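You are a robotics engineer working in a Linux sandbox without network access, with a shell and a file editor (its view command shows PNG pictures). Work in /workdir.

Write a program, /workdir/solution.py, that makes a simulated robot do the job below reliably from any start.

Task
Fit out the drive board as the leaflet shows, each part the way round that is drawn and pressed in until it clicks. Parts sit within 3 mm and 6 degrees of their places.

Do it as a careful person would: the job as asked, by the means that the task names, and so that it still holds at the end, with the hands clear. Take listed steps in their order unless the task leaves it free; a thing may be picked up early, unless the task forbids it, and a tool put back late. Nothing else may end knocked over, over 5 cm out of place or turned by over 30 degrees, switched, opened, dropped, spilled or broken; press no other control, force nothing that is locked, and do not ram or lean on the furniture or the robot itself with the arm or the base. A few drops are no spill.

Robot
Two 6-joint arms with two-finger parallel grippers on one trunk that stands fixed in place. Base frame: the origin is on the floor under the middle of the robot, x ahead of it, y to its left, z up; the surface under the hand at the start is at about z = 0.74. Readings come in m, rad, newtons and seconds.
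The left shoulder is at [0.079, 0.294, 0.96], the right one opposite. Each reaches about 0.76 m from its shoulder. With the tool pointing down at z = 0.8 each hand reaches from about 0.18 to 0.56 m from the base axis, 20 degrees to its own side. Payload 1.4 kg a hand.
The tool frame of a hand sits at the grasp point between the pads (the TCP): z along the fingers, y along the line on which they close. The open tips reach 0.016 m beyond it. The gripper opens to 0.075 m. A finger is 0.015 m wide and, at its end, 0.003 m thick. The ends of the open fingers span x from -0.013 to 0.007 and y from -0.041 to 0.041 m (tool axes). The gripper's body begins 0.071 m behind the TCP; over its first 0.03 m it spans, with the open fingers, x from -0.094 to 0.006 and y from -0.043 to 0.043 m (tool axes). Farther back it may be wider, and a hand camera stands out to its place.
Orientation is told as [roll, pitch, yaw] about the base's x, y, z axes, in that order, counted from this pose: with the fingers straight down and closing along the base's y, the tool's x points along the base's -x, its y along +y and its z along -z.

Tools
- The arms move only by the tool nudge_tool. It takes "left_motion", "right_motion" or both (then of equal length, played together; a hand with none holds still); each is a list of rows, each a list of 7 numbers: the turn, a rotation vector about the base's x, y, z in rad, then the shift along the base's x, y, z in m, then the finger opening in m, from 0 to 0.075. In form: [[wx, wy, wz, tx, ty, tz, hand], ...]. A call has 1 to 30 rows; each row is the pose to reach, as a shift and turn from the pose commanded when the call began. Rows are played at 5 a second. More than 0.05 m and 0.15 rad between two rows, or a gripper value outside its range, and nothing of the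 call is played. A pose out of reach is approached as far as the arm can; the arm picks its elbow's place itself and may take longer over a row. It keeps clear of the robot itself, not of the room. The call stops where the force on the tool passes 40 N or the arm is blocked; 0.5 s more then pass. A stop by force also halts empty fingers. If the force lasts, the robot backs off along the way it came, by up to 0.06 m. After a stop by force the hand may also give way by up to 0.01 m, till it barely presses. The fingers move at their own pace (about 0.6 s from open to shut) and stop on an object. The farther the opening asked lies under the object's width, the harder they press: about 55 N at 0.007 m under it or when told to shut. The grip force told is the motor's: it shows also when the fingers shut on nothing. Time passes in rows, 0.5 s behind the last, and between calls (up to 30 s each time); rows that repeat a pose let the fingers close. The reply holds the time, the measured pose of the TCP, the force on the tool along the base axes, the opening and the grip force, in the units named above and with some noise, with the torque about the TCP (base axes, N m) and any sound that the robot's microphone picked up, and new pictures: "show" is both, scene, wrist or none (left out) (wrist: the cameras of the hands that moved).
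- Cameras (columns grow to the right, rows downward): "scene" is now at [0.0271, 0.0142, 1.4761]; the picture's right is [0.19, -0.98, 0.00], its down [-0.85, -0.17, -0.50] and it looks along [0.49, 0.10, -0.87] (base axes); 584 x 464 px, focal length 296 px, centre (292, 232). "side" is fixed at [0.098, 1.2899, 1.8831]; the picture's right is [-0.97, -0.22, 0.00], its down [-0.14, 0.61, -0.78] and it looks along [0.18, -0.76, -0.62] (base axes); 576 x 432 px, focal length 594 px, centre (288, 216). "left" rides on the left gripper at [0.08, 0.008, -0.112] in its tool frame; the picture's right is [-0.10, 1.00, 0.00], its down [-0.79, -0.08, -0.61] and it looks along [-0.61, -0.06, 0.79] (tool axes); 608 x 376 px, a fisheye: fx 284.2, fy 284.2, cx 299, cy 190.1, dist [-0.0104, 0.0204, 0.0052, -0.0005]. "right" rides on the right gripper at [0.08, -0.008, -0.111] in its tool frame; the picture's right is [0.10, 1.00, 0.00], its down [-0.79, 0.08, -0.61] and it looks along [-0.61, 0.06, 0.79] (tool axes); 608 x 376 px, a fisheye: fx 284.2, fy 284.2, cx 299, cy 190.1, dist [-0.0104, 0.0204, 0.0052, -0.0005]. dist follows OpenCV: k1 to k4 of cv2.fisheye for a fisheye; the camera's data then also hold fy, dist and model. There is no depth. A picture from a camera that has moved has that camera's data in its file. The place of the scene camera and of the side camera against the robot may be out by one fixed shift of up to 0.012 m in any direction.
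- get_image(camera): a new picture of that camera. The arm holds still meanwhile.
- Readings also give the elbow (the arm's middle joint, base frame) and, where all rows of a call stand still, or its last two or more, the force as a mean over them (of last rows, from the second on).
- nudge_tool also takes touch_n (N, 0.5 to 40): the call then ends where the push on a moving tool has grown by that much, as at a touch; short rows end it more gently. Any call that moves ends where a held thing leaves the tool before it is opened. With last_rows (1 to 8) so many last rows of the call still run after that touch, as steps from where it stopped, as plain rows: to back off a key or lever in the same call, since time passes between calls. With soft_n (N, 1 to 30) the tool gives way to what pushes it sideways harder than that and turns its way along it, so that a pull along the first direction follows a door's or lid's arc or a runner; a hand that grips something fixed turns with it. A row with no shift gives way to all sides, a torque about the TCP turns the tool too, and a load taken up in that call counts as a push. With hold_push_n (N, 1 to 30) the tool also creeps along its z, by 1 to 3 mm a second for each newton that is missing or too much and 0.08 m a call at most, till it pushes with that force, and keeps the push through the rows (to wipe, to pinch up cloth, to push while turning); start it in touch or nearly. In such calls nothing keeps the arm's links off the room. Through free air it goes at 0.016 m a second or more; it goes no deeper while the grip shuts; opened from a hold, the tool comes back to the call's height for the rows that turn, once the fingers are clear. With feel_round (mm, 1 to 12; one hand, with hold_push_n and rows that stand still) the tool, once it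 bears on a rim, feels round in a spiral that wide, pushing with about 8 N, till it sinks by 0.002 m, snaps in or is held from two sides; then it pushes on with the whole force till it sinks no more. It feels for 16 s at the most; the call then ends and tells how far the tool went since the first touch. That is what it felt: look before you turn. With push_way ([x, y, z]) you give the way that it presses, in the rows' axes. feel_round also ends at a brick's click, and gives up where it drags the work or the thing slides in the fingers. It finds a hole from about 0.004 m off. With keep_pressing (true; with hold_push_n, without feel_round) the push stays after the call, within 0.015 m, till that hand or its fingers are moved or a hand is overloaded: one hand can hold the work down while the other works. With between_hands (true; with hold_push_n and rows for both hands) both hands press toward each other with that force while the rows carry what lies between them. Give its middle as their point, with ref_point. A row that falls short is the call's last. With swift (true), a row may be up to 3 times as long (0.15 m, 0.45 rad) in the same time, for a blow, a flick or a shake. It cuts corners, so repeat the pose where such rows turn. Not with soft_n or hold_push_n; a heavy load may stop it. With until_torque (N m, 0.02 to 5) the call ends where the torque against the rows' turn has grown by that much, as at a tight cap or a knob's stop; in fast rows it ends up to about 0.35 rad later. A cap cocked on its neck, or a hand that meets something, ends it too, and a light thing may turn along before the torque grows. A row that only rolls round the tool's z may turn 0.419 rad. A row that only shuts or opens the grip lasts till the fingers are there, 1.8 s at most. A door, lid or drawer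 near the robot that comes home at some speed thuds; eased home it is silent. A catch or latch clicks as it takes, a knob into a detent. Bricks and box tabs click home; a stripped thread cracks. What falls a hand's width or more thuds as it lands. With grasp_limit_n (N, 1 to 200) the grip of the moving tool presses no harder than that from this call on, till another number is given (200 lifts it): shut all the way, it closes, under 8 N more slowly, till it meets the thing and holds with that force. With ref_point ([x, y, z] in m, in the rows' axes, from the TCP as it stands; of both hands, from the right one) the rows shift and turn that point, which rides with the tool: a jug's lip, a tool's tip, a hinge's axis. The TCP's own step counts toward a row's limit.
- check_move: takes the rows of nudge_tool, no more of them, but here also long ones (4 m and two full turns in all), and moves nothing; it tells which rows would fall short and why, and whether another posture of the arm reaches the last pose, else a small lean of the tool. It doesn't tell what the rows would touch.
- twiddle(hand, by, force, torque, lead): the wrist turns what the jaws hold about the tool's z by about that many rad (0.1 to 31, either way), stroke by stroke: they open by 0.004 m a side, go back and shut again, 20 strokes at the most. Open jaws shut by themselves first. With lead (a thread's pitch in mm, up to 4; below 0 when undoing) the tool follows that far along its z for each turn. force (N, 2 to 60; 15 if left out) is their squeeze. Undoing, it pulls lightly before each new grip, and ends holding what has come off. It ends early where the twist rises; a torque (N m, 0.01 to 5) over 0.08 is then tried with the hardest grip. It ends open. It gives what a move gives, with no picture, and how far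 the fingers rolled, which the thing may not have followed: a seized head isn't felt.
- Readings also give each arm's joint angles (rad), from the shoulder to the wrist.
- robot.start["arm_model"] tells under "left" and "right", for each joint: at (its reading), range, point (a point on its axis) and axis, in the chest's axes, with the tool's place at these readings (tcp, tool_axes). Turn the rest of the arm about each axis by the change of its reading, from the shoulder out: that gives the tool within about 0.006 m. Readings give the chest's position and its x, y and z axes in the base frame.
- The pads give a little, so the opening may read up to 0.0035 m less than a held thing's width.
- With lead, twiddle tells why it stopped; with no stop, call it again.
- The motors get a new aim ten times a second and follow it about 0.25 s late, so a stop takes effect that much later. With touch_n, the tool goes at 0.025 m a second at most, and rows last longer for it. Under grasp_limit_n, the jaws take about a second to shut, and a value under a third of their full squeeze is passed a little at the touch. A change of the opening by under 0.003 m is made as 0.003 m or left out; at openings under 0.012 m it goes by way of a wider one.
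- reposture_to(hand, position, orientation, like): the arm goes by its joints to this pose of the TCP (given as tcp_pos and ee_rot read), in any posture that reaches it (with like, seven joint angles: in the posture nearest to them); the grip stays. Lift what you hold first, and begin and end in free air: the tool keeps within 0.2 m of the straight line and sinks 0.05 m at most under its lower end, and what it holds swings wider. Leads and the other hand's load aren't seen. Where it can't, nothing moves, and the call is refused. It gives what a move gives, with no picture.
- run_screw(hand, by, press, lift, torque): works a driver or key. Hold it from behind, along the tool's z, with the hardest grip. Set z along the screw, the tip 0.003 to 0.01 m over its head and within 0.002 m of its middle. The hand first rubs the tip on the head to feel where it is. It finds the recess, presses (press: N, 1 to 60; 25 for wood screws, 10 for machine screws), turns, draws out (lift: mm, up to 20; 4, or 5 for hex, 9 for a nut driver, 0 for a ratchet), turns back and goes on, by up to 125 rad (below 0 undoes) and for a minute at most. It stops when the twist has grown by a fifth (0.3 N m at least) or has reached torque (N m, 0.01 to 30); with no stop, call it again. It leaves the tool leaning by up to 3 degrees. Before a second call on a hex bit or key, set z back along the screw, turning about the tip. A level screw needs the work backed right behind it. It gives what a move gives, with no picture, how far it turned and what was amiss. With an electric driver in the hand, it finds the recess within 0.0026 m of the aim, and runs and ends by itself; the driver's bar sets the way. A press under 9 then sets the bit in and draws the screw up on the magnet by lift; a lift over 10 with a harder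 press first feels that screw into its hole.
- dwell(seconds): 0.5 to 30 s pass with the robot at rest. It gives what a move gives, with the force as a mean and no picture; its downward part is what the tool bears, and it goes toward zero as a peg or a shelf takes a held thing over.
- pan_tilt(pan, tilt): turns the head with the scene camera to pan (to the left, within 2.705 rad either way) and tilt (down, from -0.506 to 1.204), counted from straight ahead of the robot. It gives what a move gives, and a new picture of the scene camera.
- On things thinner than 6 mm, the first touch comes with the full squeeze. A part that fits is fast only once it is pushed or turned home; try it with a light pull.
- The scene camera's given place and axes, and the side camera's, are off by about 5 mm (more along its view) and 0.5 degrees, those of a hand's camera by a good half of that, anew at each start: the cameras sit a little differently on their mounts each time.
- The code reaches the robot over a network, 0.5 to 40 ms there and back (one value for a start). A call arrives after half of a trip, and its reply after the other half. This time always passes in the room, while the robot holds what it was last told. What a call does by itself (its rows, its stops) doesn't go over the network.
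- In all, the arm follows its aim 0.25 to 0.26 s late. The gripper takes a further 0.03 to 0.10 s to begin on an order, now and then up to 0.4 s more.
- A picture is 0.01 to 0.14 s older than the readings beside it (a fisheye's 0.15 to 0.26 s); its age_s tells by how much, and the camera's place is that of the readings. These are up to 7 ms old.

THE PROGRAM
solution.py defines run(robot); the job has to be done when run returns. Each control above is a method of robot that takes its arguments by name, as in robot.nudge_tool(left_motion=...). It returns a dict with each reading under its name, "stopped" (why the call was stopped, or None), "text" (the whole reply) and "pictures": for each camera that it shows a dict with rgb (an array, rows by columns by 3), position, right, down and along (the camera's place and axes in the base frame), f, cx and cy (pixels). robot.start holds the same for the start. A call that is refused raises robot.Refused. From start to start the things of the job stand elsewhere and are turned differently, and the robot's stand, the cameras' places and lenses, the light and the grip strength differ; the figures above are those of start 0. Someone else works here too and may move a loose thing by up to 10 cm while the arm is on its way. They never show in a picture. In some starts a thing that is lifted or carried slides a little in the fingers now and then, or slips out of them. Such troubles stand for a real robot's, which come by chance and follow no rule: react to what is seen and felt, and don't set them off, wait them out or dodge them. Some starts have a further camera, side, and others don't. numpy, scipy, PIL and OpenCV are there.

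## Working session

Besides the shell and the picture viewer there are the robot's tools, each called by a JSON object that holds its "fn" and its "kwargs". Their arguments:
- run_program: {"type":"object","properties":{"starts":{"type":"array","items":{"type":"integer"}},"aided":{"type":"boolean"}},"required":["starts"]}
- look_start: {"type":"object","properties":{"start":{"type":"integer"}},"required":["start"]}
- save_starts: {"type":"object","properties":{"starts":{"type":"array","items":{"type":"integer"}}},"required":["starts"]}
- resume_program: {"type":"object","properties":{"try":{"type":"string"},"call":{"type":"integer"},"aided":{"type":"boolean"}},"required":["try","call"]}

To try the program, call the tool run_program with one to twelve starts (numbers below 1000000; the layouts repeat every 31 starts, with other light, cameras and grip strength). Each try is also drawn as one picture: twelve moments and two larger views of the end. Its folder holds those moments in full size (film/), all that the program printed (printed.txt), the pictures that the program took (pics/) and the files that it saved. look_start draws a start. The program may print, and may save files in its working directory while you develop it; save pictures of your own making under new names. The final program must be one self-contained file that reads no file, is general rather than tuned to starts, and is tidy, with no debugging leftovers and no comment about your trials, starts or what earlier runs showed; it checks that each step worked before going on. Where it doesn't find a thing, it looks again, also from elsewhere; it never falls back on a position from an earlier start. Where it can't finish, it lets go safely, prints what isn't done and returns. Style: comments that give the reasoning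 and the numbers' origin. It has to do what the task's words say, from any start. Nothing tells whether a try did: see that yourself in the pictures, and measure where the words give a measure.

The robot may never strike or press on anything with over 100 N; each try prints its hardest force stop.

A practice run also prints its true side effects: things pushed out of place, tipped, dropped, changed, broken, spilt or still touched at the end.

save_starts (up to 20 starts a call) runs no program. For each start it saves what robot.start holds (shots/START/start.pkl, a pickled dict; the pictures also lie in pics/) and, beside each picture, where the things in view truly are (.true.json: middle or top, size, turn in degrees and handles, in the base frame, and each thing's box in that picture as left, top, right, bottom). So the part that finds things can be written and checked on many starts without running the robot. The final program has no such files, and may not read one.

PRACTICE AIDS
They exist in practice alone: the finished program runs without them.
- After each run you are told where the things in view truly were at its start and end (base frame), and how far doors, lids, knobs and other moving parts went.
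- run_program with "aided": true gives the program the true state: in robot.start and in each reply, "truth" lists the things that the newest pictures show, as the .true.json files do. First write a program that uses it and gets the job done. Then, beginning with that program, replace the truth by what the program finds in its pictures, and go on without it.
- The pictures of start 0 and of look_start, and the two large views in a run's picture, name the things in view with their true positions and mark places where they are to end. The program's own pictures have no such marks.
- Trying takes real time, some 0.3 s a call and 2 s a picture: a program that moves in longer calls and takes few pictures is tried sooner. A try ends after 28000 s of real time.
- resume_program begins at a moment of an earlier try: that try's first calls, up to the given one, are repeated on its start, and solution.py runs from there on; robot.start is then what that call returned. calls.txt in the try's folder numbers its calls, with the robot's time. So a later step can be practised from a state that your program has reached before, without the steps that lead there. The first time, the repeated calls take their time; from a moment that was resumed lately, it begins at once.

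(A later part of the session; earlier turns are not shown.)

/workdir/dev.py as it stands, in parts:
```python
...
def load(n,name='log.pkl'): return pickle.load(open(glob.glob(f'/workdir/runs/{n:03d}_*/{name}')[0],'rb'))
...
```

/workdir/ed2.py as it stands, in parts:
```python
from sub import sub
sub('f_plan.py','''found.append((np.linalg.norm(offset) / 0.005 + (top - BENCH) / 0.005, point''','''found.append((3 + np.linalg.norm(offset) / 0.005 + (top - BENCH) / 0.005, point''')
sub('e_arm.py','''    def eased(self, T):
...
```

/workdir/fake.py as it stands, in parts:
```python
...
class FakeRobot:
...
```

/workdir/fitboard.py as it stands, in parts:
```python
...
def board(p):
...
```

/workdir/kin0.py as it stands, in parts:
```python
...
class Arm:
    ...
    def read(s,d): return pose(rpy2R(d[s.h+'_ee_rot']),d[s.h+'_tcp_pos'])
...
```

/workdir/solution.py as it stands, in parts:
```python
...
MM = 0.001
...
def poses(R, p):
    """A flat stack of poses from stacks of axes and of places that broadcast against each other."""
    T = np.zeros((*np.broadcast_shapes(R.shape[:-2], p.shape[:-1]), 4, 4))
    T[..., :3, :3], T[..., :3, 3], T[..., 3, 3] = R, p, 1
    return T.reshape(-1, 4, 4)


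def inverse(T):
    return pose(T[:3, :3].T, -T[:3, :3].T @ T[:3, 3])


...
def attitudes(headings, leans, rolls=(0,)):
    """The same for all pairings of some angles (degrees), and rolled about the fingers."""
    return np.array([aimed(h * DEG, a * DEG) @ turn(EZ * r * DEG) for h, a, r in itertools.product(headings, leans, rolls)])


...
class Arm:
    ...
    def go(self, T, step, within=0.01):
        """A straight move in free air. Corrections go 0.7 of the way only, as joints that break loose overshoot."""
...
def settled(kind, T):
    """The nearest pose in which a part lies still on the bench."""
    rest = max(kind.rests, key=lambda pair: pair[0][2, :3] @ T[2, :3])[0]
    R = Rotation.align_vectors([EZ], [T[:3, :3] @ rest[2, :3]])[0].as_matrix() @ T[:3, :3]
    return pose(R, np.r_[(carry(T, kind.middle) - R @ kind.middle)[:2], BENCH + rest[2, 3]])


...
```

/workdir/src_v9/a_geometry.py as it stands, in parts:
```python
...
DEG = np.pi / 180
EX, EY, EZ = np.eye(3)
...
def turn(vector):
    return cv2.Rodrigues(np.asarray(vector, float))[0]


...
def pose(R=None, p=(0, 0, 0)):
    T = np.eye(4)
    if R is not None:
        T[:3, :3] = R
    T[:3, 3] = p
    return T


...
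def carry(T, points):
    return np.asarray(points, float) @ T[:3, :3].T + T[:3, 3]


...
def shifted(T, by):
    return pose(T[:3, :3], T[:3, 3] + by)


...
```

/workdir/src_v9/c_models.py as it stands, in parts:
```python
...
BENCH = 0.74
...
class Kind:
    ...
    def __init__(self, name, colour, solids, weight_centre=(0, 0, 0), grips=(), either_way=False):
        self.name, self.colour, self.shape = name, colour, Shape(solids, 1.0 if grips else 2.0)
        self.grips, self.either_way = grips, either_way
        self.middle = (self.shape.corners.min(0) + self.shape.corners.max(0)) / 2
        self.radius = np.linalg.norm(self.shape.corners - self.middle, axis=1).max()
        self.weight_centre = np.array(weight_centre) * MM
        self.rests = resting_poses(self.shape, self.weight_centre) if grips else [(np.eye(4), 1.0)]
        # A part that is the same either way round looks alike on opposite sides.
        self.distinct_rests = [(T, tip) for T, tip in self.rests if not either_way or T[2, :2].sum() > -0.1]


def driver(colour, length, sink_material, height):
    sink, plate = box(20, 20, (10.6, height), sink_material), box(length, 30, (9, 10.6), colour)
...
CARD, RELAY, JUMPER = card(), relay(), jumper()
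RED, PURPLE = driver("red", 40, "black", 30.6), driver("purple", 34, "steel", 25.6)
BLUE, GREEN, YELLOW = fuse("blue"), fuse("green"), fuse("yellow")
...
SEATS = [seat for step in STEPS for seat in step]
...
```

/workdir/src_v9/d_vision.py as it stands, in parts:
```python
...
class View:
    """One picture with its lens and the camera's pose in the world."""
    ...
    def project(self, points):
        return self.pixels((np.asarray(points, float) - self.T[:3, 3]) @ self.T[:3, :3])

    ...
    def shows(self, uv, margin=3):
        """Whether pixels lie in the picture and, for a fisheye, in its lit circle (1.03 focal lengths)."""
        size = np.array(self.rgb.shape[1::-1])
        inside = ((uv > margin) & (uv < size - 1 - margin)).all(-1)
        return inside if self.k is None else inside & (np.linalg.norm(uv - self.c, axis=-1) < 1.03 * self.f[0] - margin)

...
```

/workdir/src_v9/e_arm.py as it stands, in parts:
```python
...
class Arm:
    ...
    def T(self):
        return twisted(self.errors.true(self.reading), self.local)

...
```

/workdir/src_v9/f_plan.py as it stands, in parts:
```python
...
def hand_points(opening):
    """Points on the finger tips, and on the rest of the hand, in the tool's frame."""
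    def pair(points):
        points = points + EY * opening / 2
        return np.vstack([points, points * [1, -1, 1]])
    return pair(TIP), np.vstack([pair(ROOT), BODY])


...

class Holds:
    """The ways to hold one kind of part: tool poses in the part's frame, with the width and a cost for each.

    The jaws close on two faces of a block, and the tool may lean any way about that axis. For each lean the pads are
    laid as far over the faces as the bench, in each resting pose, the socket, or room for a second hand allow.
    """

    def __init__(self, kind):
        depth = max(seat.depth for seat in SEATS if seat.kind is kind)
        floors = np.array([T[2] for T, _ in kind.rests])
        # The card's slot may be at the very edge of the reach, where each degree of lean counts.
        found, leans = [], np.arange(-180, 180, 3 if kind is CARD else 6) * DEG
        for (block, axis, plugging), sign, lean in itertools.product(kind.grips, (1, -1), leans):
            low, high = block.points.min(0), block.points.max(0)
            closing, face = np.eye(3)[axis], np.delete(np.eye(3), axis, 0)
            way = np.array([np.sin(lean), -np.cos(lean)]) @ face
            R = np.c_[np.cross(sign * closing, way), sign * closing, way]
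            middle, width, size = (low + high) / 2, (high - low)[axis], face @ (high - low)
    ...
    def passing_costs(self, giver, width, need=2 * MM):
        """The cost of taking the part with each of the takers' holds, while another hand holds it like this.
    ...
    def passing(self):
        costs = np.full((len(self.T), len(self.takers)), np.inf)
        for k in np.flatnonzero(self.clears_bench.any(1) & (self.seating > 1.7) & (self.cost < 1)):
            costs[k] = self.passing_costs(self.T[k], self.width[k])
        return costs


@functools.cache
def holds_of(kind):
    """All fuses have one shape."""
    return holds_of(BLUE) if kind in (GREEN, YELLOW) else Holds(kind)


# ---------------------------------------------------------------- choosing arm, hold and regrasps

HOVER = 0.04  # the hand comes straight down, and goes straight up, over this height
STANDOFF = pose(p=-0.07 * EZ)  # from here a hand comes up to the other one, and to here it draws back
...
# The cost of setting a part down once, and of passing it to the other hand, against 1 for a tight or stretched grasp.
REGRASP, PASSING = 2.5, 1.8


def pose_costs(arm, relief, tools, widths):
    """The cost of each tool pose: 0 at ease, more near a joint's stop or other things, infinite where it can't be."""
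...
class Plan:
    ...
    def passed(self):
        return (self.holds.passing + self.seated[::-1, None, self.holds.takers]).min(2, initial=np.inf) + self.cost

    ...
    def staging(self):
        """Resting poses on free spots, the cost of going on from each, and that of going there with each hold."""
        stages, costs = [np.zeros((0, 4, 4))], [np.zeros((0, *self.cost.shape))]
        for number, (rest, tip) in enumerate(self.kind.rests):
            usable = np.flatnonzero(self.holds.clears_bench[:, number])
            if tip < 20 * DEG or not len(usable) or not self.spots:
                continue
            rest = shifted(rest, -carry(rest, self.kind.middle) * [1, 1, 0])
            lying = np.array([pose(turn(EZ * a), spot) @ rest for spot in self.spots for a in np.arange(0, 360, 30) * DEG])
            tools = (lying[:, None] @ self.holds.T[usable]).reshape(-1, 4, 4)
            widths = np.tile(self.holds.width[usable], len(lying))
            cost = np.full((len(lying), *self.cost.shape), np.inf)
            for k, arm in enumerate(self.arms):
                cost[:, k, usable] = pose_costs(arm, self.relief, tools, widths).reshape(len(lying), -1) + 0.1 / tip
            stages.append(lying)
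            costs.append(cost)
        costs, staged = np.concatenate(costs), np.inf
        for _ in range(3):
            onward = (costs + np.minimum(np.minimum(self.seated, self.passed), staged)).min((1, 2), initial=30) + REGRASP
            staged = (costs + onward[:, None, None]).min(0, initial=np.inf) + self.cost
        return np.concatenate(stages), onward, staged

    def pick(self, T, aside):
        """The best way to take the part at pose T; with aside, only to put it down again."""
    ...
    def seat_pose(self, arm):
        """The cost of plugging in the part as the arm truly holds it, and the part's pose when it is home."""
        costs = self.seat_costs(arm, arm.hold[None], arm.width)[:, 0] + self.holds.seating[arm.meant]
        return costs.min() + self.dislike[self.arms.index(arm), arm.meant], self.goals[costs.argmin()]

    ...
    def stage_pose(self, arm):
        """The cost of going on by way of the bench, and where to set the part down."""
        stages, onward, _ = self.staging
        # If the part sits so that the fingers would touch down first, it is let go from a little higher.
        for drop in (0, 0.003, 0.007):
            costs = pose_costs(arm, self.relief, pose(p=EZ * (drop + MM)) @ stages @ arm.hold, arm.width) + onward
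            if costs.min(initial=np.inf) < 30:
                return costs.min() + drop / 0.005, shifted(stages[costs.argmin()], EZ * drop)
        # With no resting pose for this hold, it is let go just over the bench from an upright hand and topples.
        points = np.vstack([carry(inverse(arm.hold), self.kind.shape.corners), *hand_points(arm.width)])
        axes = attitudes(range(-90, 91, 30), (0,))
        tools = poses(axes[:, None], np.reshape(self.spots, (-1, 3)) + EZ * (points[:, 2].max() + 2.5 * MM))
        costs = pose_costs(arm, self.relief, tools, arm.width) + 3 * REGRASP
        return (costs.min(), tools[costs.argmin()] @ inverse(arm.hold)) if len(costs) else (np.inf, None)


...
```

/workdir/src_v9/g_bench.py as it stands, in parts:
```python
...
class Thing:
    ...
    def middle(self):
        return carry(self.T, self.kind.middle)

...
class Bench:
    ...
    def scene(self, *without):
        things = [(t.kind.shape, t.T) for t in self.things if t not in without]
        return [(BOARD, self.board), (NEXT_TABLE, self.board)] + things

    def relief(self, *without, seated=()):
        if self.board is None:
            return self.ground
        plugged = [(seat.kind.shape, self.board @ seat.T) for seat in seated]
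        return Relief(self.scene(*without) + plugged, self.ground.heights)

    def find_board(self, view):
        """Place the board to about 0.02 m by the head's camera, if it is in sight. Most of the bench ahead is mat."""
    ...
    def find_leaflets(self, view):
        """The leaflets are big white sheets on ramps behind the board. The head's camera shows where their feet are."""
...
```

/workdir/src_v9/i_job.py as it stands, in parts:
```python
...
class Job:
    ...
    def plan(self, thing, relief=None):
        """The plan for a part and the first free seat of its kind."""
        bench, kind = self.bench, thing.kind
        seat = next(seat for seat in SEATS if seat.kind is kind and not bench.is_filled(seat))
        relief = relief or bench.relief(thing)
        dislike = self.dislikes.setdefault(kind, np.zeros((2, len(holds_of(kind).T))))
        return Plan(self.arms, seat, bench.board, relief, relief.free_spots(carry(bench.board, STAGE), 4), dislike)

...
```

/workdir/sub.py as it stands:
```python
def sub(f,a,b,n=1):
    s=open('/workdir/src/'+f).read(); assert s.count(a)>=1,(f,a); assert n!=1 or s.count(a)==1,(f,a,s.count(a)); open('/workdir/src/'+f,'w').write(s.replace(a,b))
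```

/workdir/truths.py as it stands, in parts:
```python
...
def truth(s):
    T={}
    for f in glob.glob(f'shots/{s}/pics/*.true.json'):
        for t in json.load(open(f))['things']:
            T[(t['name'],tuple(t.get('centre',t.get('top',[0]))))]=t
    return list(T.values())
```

```bash
cd /workdir; ls runs/029_start227/pics | grep -E "scene" ; sed -n 56,112p src/g_bench.py; cat > t98.py <<'E'
from dev import *
from fake import FakeRobot
import json,glob
from PIL import Image
np.set_printoptions(precision=3,suppress=True)
D='runs/029_start227/pics/'
for n in (281,287,291): print(n,json.load(open(D+f'{n}_right.json'))['along'])
f=sorted(glob.glob(D+'*scene.png'))[-1]; p=json.load(open(f[:-3]+'json')); print(f,p.keys()); p['rgb']=np.array(Image.open(f).convert('RGB'))
rb=FakeRobot(10); job=Job(rb); b=job.bench
v=View(p); print(b.find_board(v), b.board[:3,3]); b.find_leaflets(v)
for seat in SEATS[:6]:
    t=Thing(seat.kind,b.board@seat.T); t.seat=seat; b.things.append(t)
b.things+=[t for t in rb.things if t.kind not in (CARD,RED,PURPLE) and not (t.kind is RELAY and t.middle[0]>.6)]
rest=PURPLE.rests[1][0]
th=Thing(PURPLE,pose(turn(EZ*140*DEG),(.288,-.107,BENCH))@shifted(rest,-carry(rest,PURPLE.middle)*[1,1,0])); b.things.append(th)
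pl=job.plan(th); print(pl.seat.name,pl.seated.min(1),np.isfinite(pl.seated).sum(1),pl.passed.min(1),pl.pick(th.T,False).cost, np.array(pl.spots))
h=b.relief().heights; cv2.imwrite('v/rel.png',np.uint8(np.clip((h[250:950,400:1400]-BENCH)*3000,0,255))[::-1,::-1])
E
python3 t98.py
```

```text
000_scene.json
000_scene.png
004_scene.json
004_scene.png

class Bench:
    """The robot's knowledge of the work place. All poses are in one frame, which is tied to the board once found."""

    def __init__(self):
        self.board, self.things, self.ground = None, [], Relief([(ROBOT, np.eye(4))])
        self.views = []  # the pictures that were taken since a thing was last moved

    def loose(self):
        return [t for t in self.things if t.kind.grips and not t.seat]

    def lacks(self, kind):
        return WANTED[kind] - sum(t.kind is kind for t in self.things)

    def is_filled(self, seat):
        return any(t.seat is seat for t in self.things)

    def take(self, thing):
        self.things.remove(thing)
        self.views = []

    def unseat(self, point):
        """The seated part nearest to a point has come out, and has to be found again."""
        for thing in sorted((t for t in self.things if t.seat), key=lambda t: np.linalg.norm(t.middle - point))[:1]:
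            thing.seat, thing.sure, self.views = None, False, []

    def scene(self, *without):
        things = [(t.kind.shape, t.T) for t in self.things if t not in without]
        return [(BOARD, self.board), (NEXT_TABLE, self.board)] + things

    def relief(self, *without, seated=()):
        if self.board is None:
            return self.ground
        plugged = [(seat.kind.shape, self.board @ seat.T) for seat in seated]
        return Relief(self.scene(*without) + plugged, self.ground.heights)

    def find_board(self, view):
        """Place the board to about 0.02 m by the head's camera, if it is in sight. Most of the bench ahead is mat."""
        ahead = bench_grid(np.arange(0.3, 0.65, 0.01), np.arange(-0.4, 0.3, 0.01)).reshape(-1, 3)
        view.rgb = view.raw * np.float32(PALETTE[MAT_FACE] / usual_colour(view.sample(view.project(ahead), view.raw)))
        T = pose(p=(0.5, 0, BENCH + BOARD_HEIGHT))
        for reach, turns in ((0.25, [0]), (0.04, range(-9, 10, 3))):
            patch = Patch(view, T[:3, 3], 0.17, reach, size=45)
            mean, _, T = max((patch.slide(BOARD, twisted(T, np.r_[EZ * a * DEG, 0, 0, 0])) for a in turns),
                             key=lambda match: match[1])
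        if mean > 0.4:  # the evidence per pixel is about 1 on the board, and about 0 anywhere else
            self.board = T
        return self.board is not None

    def find_leaflets(self, view):
        """The leaflets are big white sheets on ramps behind the board. The head's camera shows where their feet are."""
        step = 4 * MM
        xs, ys = self.board[0, 3] + np.arange(0.13, 0.45, step), self.board[1, 3] + np.arange(-0.6, 0.268, step)
        colours = view.sample(view.project(bench_grid(xs, ys)))
        lightness, redness, _ = np.moveaxis(tone(colours) - tone(PALETTE[MAT_FACE]), -1, 0)
        _, labels, stats, _ = cv2.connectedComponentsWithStats(np.uint8((redness > 0.08) & (lightness > -0.1)))
        sheets = (labels > 0) & (stats[labels, cv2.CC_STAT_AREA] * step ** 2 > 0.008)
281 [0.3432, -0.5796, -0.7391]
287 [0.5454, -0.2563, -0.798]
291 [0.542, -0.249, -0.8026]
runs/029_start227/pics/004_scene.png dict_keys(['position', 'right', 'down', 'along', 'f', 'cx', 'cy', 'age_s'])
True [0.5   0.056 0.768]
axis 6 [1.722 0.862] [10 42] [inf inf] 33.12930130402607 [[ 0.304 -0.155  0.74 ]
 [ 0.291 -0.086  0.74 ]
 [ 0.289 -0.016  0.74 ]
 [ 0.284 -0.223  0.74 ]]
```

View /workdir/v/rel.png

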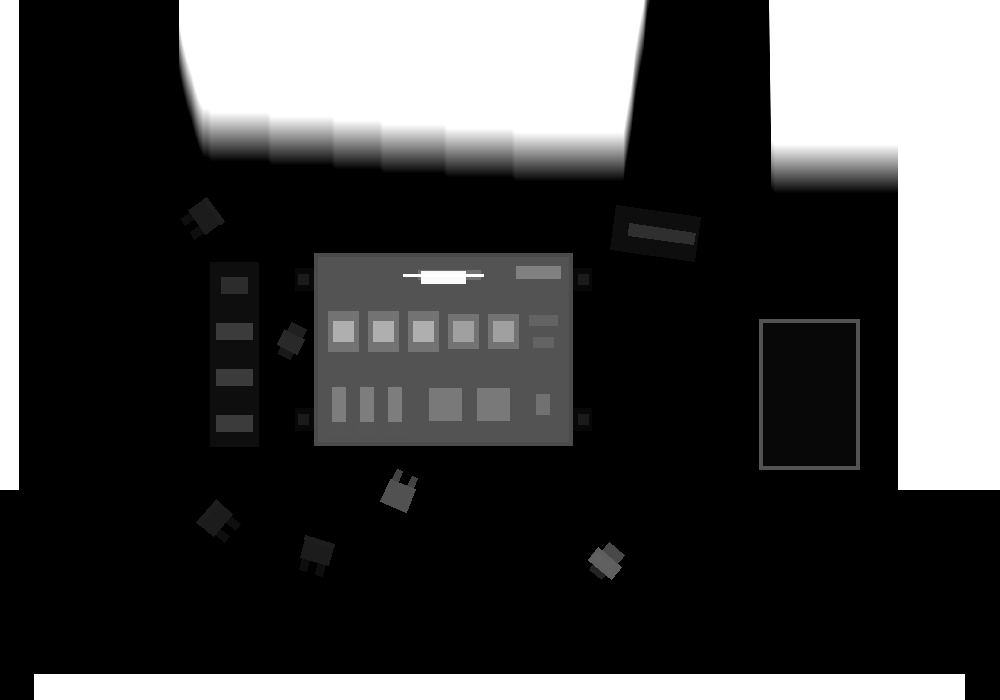

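```bash
cd /workdir; cat >> t98.py <<'E'
print([(t['name'],t.get('tilt'),np.round(t.get('centre',t.get('top')),3)) for t in truth(10) if 'driver' in t['name']])
for kind in (RED,PURPLE):
    H=holds_of(kind); C=H.clears_bench
    print(kind.name,len(H.T),'passing finite',np.isfinite(H.passing).any(1).sum(),'takers',len(H.takers))
    print((C[:,:,None]&C[:,None,:]).sum(0), 'seatable',(C&np.isfinite(H.seating)[:,None]).sum(0))
    for r in range(len(kind.rests)):
        k=C[:,r]; ax=np.abs(H.T[k,:3,1]).argmax(1); lean=np.round(np.degrees(np.arccos(-H.T[k,:3,2]@kind.rests[r][0][2,:3])))
        for a in (0,1):
            way=H.T[k][ax==a][:,:3,2]
            print(' rest',r,'close',a,sorted(set(np.round(np.degrees(np.arctan2(way[:,1-a],-way[:,2]))).astype(int).tolist())))
for r in range(8):
    rest=PURPLE.rests[r][0]
    print(r,[round(float(pl.pick(pose(turn(EZ*a*DEG),(.288,-.107,BENCH))@shifted(rest,-carry(rest,PURPLE.middle)*[1,1,0]),False).cost),1) for a in range(0,360,60)])
E
python3 t98.py | tail -62; python3 -c "
from PIL import Image, ImageDraw
import glob,os
fs=sorted(glob.glob('runs/029_start227/pics/*_right.png'))
fs=[f for f in fs if int(os.path.basename(f)[:3])<=287][-8:]
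o=Image.new('RGB',(400*4,300*2))
for i,f in enumerate(fs):
    m=Image.open(f).crop((100,0,500,300)); ImageDraw.Draw(m).text((2,2),os.path.basename(f)[:3],fill='yellow'); o.paste(m,((i%4)*400,(i//4)*300))
o.save('v/f227b.png')"
```

```text
281 [0.3432, -0.5796, -0.7391]
287 [0.5454, -0.2563, -0.798]
291 [0.542, -0.249, -0.8026]
runs/029_start227/pics/004_scene.png dict_keys(['position', 'right', 'down', 'along', 'f', 'cx', 'cy', 'age_s'])
True [0.5   0.056 0.768]
axis 6 [1.722 0.862] [10 42] [inf inf] 33.12930130402607 [[ 0.304 -0.155  0.74 ]
 [ 0.291 -0.086  0.74 ]
 [ 0.289 -0.016  0.74 ]
 [ 0.284 -0.223  0.74 ]]
[('motor driver', 0, array([0.314, 0.025, 0.755])), ('motor driver', 0, array([ 0.448, -0.149,  0.755])), ('motor driver', 0, array([ 0.278, -0.052,  0.755])), ('motor driver', 0, array([ 0.549, -0.136,  0.753])), ('motor driver', 0, array([ 0.345, -0.098,  0.753])), ('motor driver', 0, array([ 0.309, -0.164,  0.753]))]
red driver 670 passing finite 1 takers 128
[[ 53   0   0   0   0   0]
 [  0  58   0   0   0   0]
 [  0   0 192   0   0   0]
 [  0   0   0   2   0   0]
 [  0   0   0   0  58   0]
 [  0   0   0   0   0  63]] seatable [  0   3 188   0   3   0]
 rest 0 close 0 []
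 rest 0 close 1 [-168, -162, -156, -150, -144, -138, -132, -126, -120, -114, -108, -102, -96, -90, -84, -78, -72, -66, -60]
 rest 1 close 0 [-156, -150, -144, -138, -132, -126, -120, -114, -108, -102, -96, -90, -84, -78, -72, -66, -60, -54, -48]
 rest 1 close 1 []
 rest 2 close 0 [-60, -54, -48, -42, -36, -30, -24, -18, -12, -6, 0, 6, 12, 18, 24, 30, 36, 42, 48, 54, 60]
 rest 2 close 1 [-60, -54, -48, -42, -36, -30, -24, -18, -12, -6, 0, 6, 12, 18, 24, 30, 36, 42, 48, 54, 60]
 rest 3 close 0 []
 rest 3 close 1 [-180, -174]
 rest 4 close 0 [48, 54, 60, 66, 72, 78, 84, 90, 96, 102, 108, 114, 120, 126, 132, 138, 144, 150, 156]
 rest 4 close 1 []
 rest 5 close 0 []
 rest 5 close 1 [60, 66, 72, 78, 84, 90, 96, 102, 108, 114, 120, 126, 132, 138, 144, 150, 156, 162, 168]
purple driver 430 passing finite 0 takers 74
[[102  33   0  43   0   0   0  26]
 [ 33  39   0   0   0   0   0   0]
 [  0   0  53   0   0   0   0   0]
 [ 43   0   0 110   0   0   0  43]
 [  0   0   0   0   1   0   0   0]
 [  0   0   0   0   0  53   0   0]
 [  0   0   0   0   0   0  54  37]
 [ 26   0   0  43   0   0  37 108]] seatable [ 48   0   2 110   0   2   0  48]
 rest 0 close 0 [-30, -24, -18, -12, -6, 0, 6, 12, 18, 24, 30]
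 rest 0 close 1 [-126, -120, -114, -108, -102, -96, -90, -84, -78, -72, -66, -60, -54, -48, -42, -36, -30, -24, -18, -12]
 rest 1 close 0 []
 rest 1 close 1 [-150, -144, -138, -132, -126, -120, -114, -108, -102, -96, -90, -84, -78, -72, -66, -60]
 rest 2 close 0 [-156, -150, -144, -138, -132, -126, -120, -114, -108, -102, -96, -90, -84, -78, -72, -66, -60, -54]
 rest 2 close 1 []
 rest 3 close 0 [-54, -48, -42, -36, -30, -24, -18, -12, -6, 0, 6, 12, 18, 24, 30, 36, 42, 48, 54]
 rest 3 close 1 [-54, -48, -42, -36, -30, -24, -18, -12, -6, 0, 6, 12, 18, 24, 30, 36, 42, 48, 54]
 rest 4 close 0 []
 rest 4 close 1 [-174]
 rest 5 close 0 [54, 60, 66, 72, 78, 84, 90, 96, 102, 108, 114, 120, 126, 132, 138, 144, 150, 156]
 rest 5 close 1 []
 rest 6 close 0 []
 rest 6 close 1 [60, 66, 72, 78, 84, 90, 96, 102, 108, 114, 120, 126, 132, 138, 144, 150, 156, 168]
 rest 7 close 0 [-30, -24, -18, -12, -6, 0, 6, 12, 18, 24, 30]
 rest 7 close 1 [12, 18, 24, 30, 36, 42, 48, 54, 60, 66, 72, 78, 84, 90, 96, 102, 108, 114, 120, 126]
0 [33.9, 4.8, 2.1, 4.5, 4.1, 4.8]
1 [35.5, 33.4, 33.1, 33.3, 33.2, 33.3]
2 [33.3, 33.1, 33.1, 33.1, 34.2, 33.9]
3 [1.3, 0.9, 0.9, 1.3, 1.7, 1.0]
4 [35.3, 35.3, 35.3, 36.3, 35.3, 35.3]
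5 [9.6, 11.2, 10.4, 6.3, 9.6, 9.7]
6 [33.3, 33.2, 33.3, 35.2, 33.4, 33.1]
7 [3.2, 2.6, 3.9, 33.9, 4.8, 2.0]
```

View /workdir/v/f227b.png

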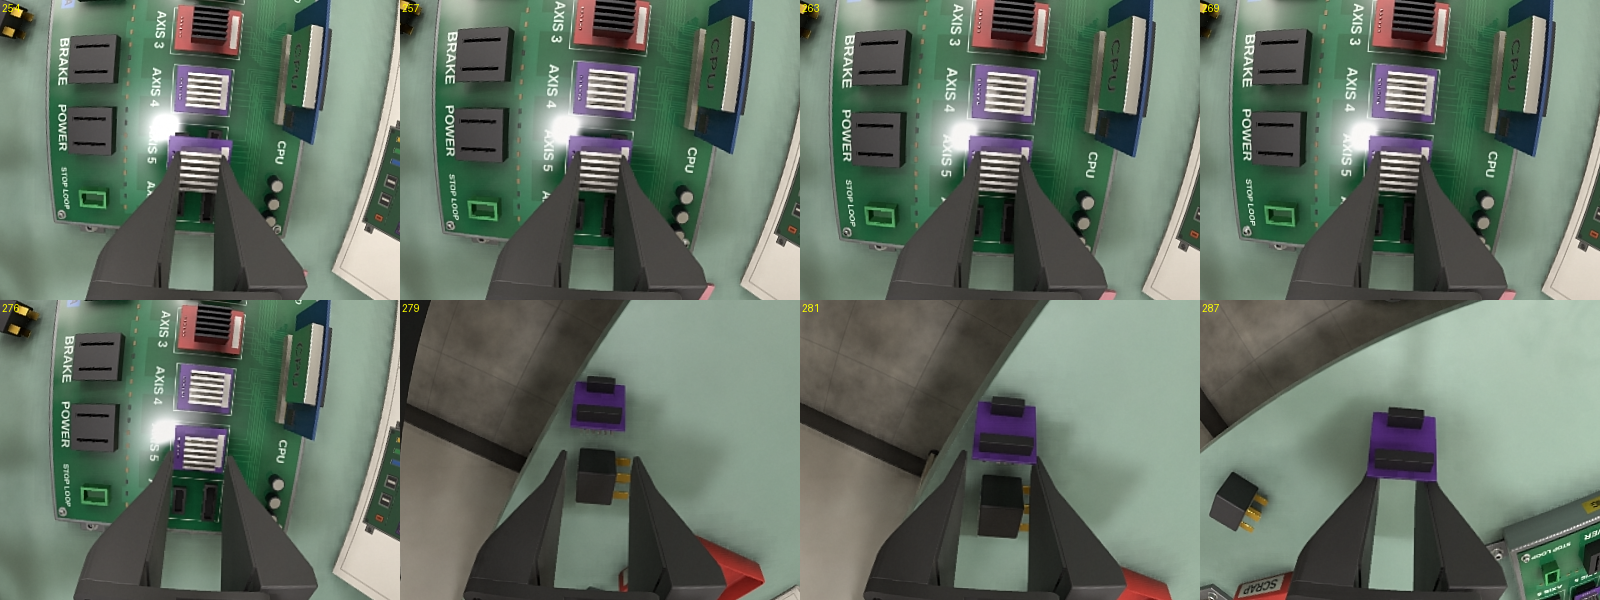

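```bash
cd /workdir; sed -n 24,43p src/e_arm.py; grep -n -A6 "^def poses\|^def carry_all" src/a_geometry.py; sed -n 28,44p src/c_models.py; cat > t99.py <<'E'
from dev import *
import json,glob,os
from PIL import Image, ImageDraw
D='runs/029_start227/pics/'
out=[]
for f in sorted(glob.glob(D+'*.png')):
    n=int(os.path.basename(f)[:3])
    if n>282 or 'side' in f: continue
    p=json.load(open(f[:-3]+'json')); p['rgb']=np.array(Image.open(f).convert('RGB')); v=View(p)
    P=np.array([[.285,-.19,.75]]); uv=v.project(P)[0]; d=np.linalg.norm(P[0]-v.T[:3,3])
    if v.shows(uv[None],5)[0] and (P[0]-v.T[:3,3])@v.T[:3,2]>0:
        r=int(max(25,.12*290/d)); m=Image.open(f).convert('RGB').crop((int(uv[0])-r,int(uv[1])-r,int(uv[0])+r,int(uv[1])+r)).resize((200,200)); ImageDraw.Draw(m).text((2,2),os.path.basename(f)[:-4],fill='red'); out.append(m)
o=Image.new('RGB',(200*7,200*((len(out)+6)//7)))
for i,m in enumerate(out): o.paste(m,((i%7)*200,(i//7)*200))
o.save('v/f227c.png'); print(len(out))
E
python3 t99.py
```

```text
def shoulder(side):
    return np.array([0.06, 0.3 * side, 0.96])


def aimed(heading, lean):
    """The tool's axes with the fingers leaning from straight down toward the heading, camera underneath."""
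    return turn(EZ * heading) @ turn(-EY * lean) @ DOWN


def attitudes(headings, leans, rolls=(0,)):
    """The same for all pairings of some angles (degrees), and rolled about the fingers."""
    return np.array([aimed(h * DEG, a * DEG) @ turn(EZ * r * DEG) for h, a, r in itertools.product(headings, leans, rolls)])


def outward(side, point):
    """The turn that points the base's x from a shoulder toward a point."""
    x, y, _ = point - shoulder(side)
    return turn(EZ * np.arctan2(y, x))


52:def poses(R, p):
53-    """A flat stack of poses from stacks of axes and of places that broadcast against each other."""
54-    T = np.zeros((*np.broadcast_shapes(R.shape[:-2], p.shape[:-1]), 4, 4))
55-    T[..., :3, :3], T[..., :3, 3], T[..., 3, 3] = R, p, 1
56-    return T.reshape(-1, 4, 4)
57-
58-
--
67:def carry_all(stack, points):
68-    stack = np.float32(stack)
69-    return np.float32(points) @ stack[:, :3, :3].transpose(0, 2, 1) + stack[:, None, :3, 3]
70-
71-
72-def turned(T, vector, about):
73-    """T turned about a point of the outer frame."""
    return Shape([Solid(s.points / MM + EY * side * opening / 2 / MM, "finger", bool(s.edges))
                  for side in (1, -1) for s in SEEN_FINGERS[side].solids] + SEEN_PALM.solids)


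def resting_poses(shape, weight_centre):
    """The poses in which a shape lies still on a level top, with the angle (rad) that it takes to tip each over."""
    hull, rests = ConvexHull(shape.corners), []
    for plane in hull.equations[np.unique(hull.equations.round(4) + 0.0, axis=0, return_index=True)[1]]:
        R = Rotation.align_vectors([-EZ], [plane[:3]])[0].as_matrix()
        points = (shape.corners - weight_centre) @ R.T
        height = -points[:, 2].min()
        foot = points[points[:, 2] < 1e-6 - height, :2]
        tip = np.arctan2(-ConvexHull(foot, qhull_options="QJ").equations[:, 2].max(), height)
        if tip > 7 * DEG:
            rests.append((pose(R, EZ * height - R @ weight_centre), tip))
    return rests

36
```

View /workdir/v/f227c.png

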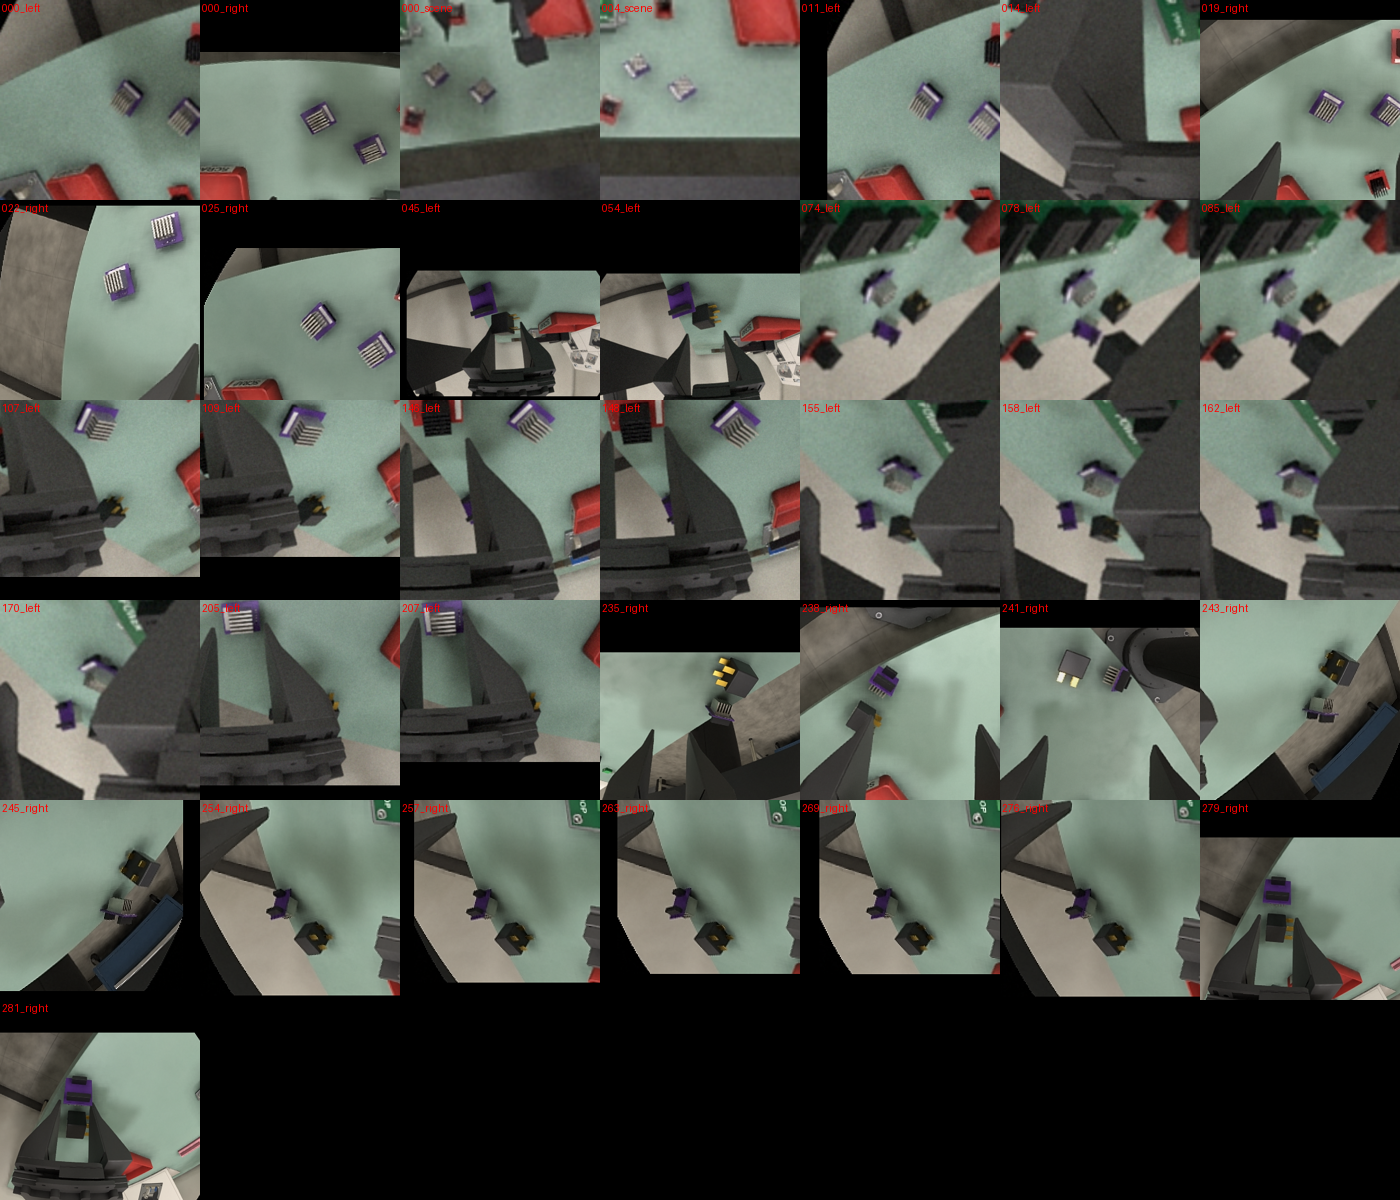

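```bash
cd /workdir; cat > ed9.py <<'E'
from sub import sub
sub('c_models.py','''        self.distinct_rests = [(T, tip) for T, tip in self.rests if not either_way or T[2, :2].sum() > -0.1]
''','''        self.distinct_rests = [(T, tip) for T, tip in self.rests if not either_way or T[2, :2].sum() > -0.1]
        # A driver stands so firmly on its pins that it falls back on them from a tilt of 30 degrees and more.
        self.stands = any(T[2, 2] > 0.99 and tip > 30 * DEG for T, tip in self.rests)
''')
sub('f_plan.py','''        depth = max(seat.depth for seat in SEATS if seat.kind is kind)
''','''        self.kind, depth = kind, max(seat.depth for seat in SEATS if seat.kind is kind)
''')
sub('f_plan.py','''            costs[k] = self.passing_costs(self.T[k], self.width[k])
        return costs
''','''            costs[k] = self.passing_costs(self.T[k], self.width[k])
        return costs

    @functools.cached_property
    def least_tilt(self):
        """For each hold, how nearly upright (rad) the part can be put on the bench before the hand would touch it."""
        ups, tilts = attitudes((0,), RIGHTING_LEANS)[:, 2], []
        for hold, width in zip(self.T, self.width):
            part = (carry(inverse(hold), self.kind.shape.corners) @ ups.T).min(0)
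            tips, rest = ((points @ ups.T).min(0) for points in hand_points(width + 7 * MM))
            tilts.append(np.arccos(np.where(np.minimum(tips, rest - 2 * MM) > part, ups @ hold[2, :3], -1).clip(-1, 1)).min())
        return np.array(tilts)
''')
sub('f_plan.py','''class Holds:
''','''RIGHTING_LEANS = range(-60, 61, 5)  # leans (degrees) about the line on which the jaws close, to set a fallen part up


class Holds:
''')
sub('f_plan.py','''REGRASP, PASSING = 2.5, 1.8
''','''REGRASP, PASSING = 2.5, 1.8
# The cost of a resting pose from which no regrasp leads on, and that of each radian of tilt when a driver is let go.
DEAD_END, TILTING = 30, 8
''')
sub('f_plan.py','''            onward = (costs + np.minimum(np.minimum(self.seated, self.passed), staged)).min((1, 2), initial=30) + REGRASP
            staged = (costs + onward[:, None, None]).min(0, initial=np.inf) + self.cost
        return np.concatenate(stages), onward, staged
''','''            onward = (costs + np.minimum(np.minimum(self.seated, self.passed), staged)).min((1, 2), initial=DEAD_END) + REGRASP
            staged = (costs + onward[:, None, None]).min(0, initial=np.inf) + self.cost
        if self.kind.stands:
            # No one hold is clear of the bench both for a driver on its side and for one upright: it has to topple.
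            staged = np.where(staged > DEAD_END, DEAD_END + TILTING * self.holds.least_tilt + self.cost, staged)
        return np.concatenate(stages), onward, staged
''')
sub('f_plan.py','''            if costs.min(initial=np.inf) < 30:
''','''            if costs.min(initial=np.inf) < DEAD_END:
''')
sub('f_plan.py','''        # With no resting pose for this hold, it is let go just over the bench from an upright hand and topples.
        points = np.vstack([carry(inverse(arm.hold), self.kind.shape.corners), *hand_points(arm.width)])
        axes = attitudes(range(-90, 91, 30), (0,))
        tools = poses(axes[:, None], np.reshape(self.spots, (-1, 3)) + EZ * (points[:, 2].max() + 2.5 * MM))
        costs = pose_costs(arm, self.relief, tools, arm.width) + 3 * REGRASP
        return (costs.min(), tools[costs.argmin()] @ inverse(arm.hold)) if len(costs) else (np.inf, None)
''','''        return self.toppling_pose(arm)

    def toppling_pose(self, arm):
        """With no resting pose for its hold, a part is let go just over the bench and topples.

        For a driver the hand leans till it is as nearly upright as can be, so that it falls on its pins.
        """
        points = np.vstack([carry(inverse(arm.hold), self.kind.shape.corners), *hand_points(arm.width)])
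        axes = attitudes(range(-180, 180, 30), RIGHTING_LEANS) if self.kind.stands else attitudes(range(-90, 91, 30), (0,))
        heights = 2.5 * MM - (points @ axes[:, 2].T).min(0)
        tools = poses(axes[:, None], np.reshape(self.spots, (-1, 3)) + EZ * heights[:, None, None])
        parts = tools @ inverse(arm.hold)
        costs = pose_costs(arm, self.relief, tools, arm.width) + 3 * REGRASP
        tilts = self.kind.stands * TILTING * np.arccos(parts[:, 2, 2].clip(-1, 1))
        return (costs.min(), parts[(costs + tilts).argmin()]) if len(costs) else (np.inf, None)
''')
E
cp solution.py /tmp/sol_v9.py; python3 ed9.py; cat src/*.py > /tmp/newsol.py; cat > t100.py <<'E'
import dev, time
from fake import FakeRobot
exec(compile(open('/tmp/newsol.py').read(),'newsol','exec'))
import json
np.set_printoptions(precision=3,suppress=True)
for n in ('045_left','054_left'):
    d=json.load(open(f'runs/029_start227/pics/{n}.json')); print(n,d['position'],d['along'],d['down'])
job=Job(FakeRobot(10)); b=job.bench; b.board=pose(p=(.502,.06,.768))
for kind,ns in ((PURPLE,6),(RED,3)):
    b.things=[]
    for seat in SEATS[:ns]:
        t=Thing(seat.kind,b.board@seat.T); t.seat=seat; b.things.append(t)
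    t0=time.time(); holds_of(kind).least_tilt; print(kind.name,kind.stands,time.time()-t0)
    for r,(rest,tip) in enumerate(kind.rests):
        if rest[2,2]>.9: continue
        out=[]
        for a in (20,140,260):
            th=Thing(kind,pose(turn(EZ*a*DEG),(.30,-.107,BENCH))@shifted(rest,-carry(rest,kind.middle)*[1,1,0])); b.things.append(th)
            s=''
            for step in range(4):
                pl=job.plan(th); p=pl.pick(th.T,False); arm=p.arm
                if p.cost==np.inf: s+=' none'; break
                arm.load,arm.hold,arm.width,arm.meant=th,p.hold,p.span,p.number
                sc,_=pl.seat_pose(arm); c,T=pl.stage_pose(arm); arm.load=None
                lean=np.arccos(-(th.T@p.hold)[2,2])/DEG
                if sc<=c: s+=f' [{p.cost:.0f} L{lean:.0f} seat]'; break
                s+=f' [{p.cost:.0f} L{lean:.0f}>{np.arccos(-(T@p.hold)[2,2])/DEG:.0f} tilt{np.arccos(min(T[2,2],1))/DEG:.0f} h{(carry(T,kind.shape.corners)[:,2].min()-BENCH)*1000:.0f}]'
                th.T=settled(kind,T)
                if th.T[2,2]>.99: break
            b.things.remove(th); out.append(s)
        print(r,' |'.join(out),flush=True)
print([k.stands for k in (CARD,RELAY,JUMPER,BLUE)])
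E
time python3 t100.py
```

```text
045_left [0.2894, -0.0924, 0.813] [0.0174, -0.9769, -0.2129] [-0.0302, -0.2135, 0.9765]
054_left [0.2887, -0.0877, 0.8295] [0.01, -0.9707, -0.24] [-0.0297, -0.2402, 0.9703]
purple driver True 4.456621885299683
0  [8 L32>30 tilt33 h3] | [4 L32>36 tilt0 h0] | [4 L20>48 tilt0 h0]
1  [39 L49>45 tilt40 h3] | [34 L31>55 tilt29 h3] | [34 L49>40 tilt26 h2]
2  [33 L48>40 tilt20 h3] | [35 L36>40 tilt32 h2] | [41 L0>55 tilt54 h3]
4  [51 L6>72 tilt108 h7] [10 L18>18 tilt108 h0] [6 L54 seat] | [51 L6>72 tilt108 h7] [10 L18>18 tilt108 h0] [6 L54 seat] | [51 L6>72 tilt108 h7] [7 L54 seat]
5  [10 L18>18 tilt108 h0] [6 L54 seat] | [10 L0>0 tilt108 h0] [6 L54 seat] | [10 L18>18 tilt108 h0] [6 L54 seat]
6  [37 L13>55 tilt47 h2] [8 L14 seat] | [37 L49>45 tilt31 h2] | [34 L49>40 tilt26 h2]
7  [3 L20 seat] | [7 L14>54 tilt0 h0] | [3 L38 seat]
red driver True 4.173888683319092
0  [39 L51>45 tilt40 h3] | [34 L39>55 tilt23 h3] | [34 L51>40 tilt26 h2]
1  [7 L32>32 tilt104 h0] [4 L50 seat] | [7 L2>2 tilt104 h0] [4 L50 seat] | [9 L4>4 tilt104 h0] [4 L50 seat]
3  [4 L0>0 tilt180 h0] [4 L0>0 tilt180 h0] [4 L0>0 tilt180 h0] [4 L0>0 tilt180 h0] | [4 L0>0 tilt180 h0] [4 L0>0 tilt180 h0] [4 L0>0 tilt180 h0] [4 L0>0 tilt180 h0] | [11 L0>0 tilt180 h0] [4 L0>0 tilt180 h0] [4 L0>0 tilt180 h0] [4 L0>0 tilt180 h0]
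4  [32 L50>40 tilt14 h3] | [35 L50>40 tilt18 h3] | [33 L32>55 tilt17 h2]
5  [36 L15>55 tilt47 h3] | [37 L51>45 tilt31 h3] | [34 L51>40 tilt26 h2]
[False, False, False, False]
real	0m48.615s
user	0m47.968s
sys	0m0.619s
```

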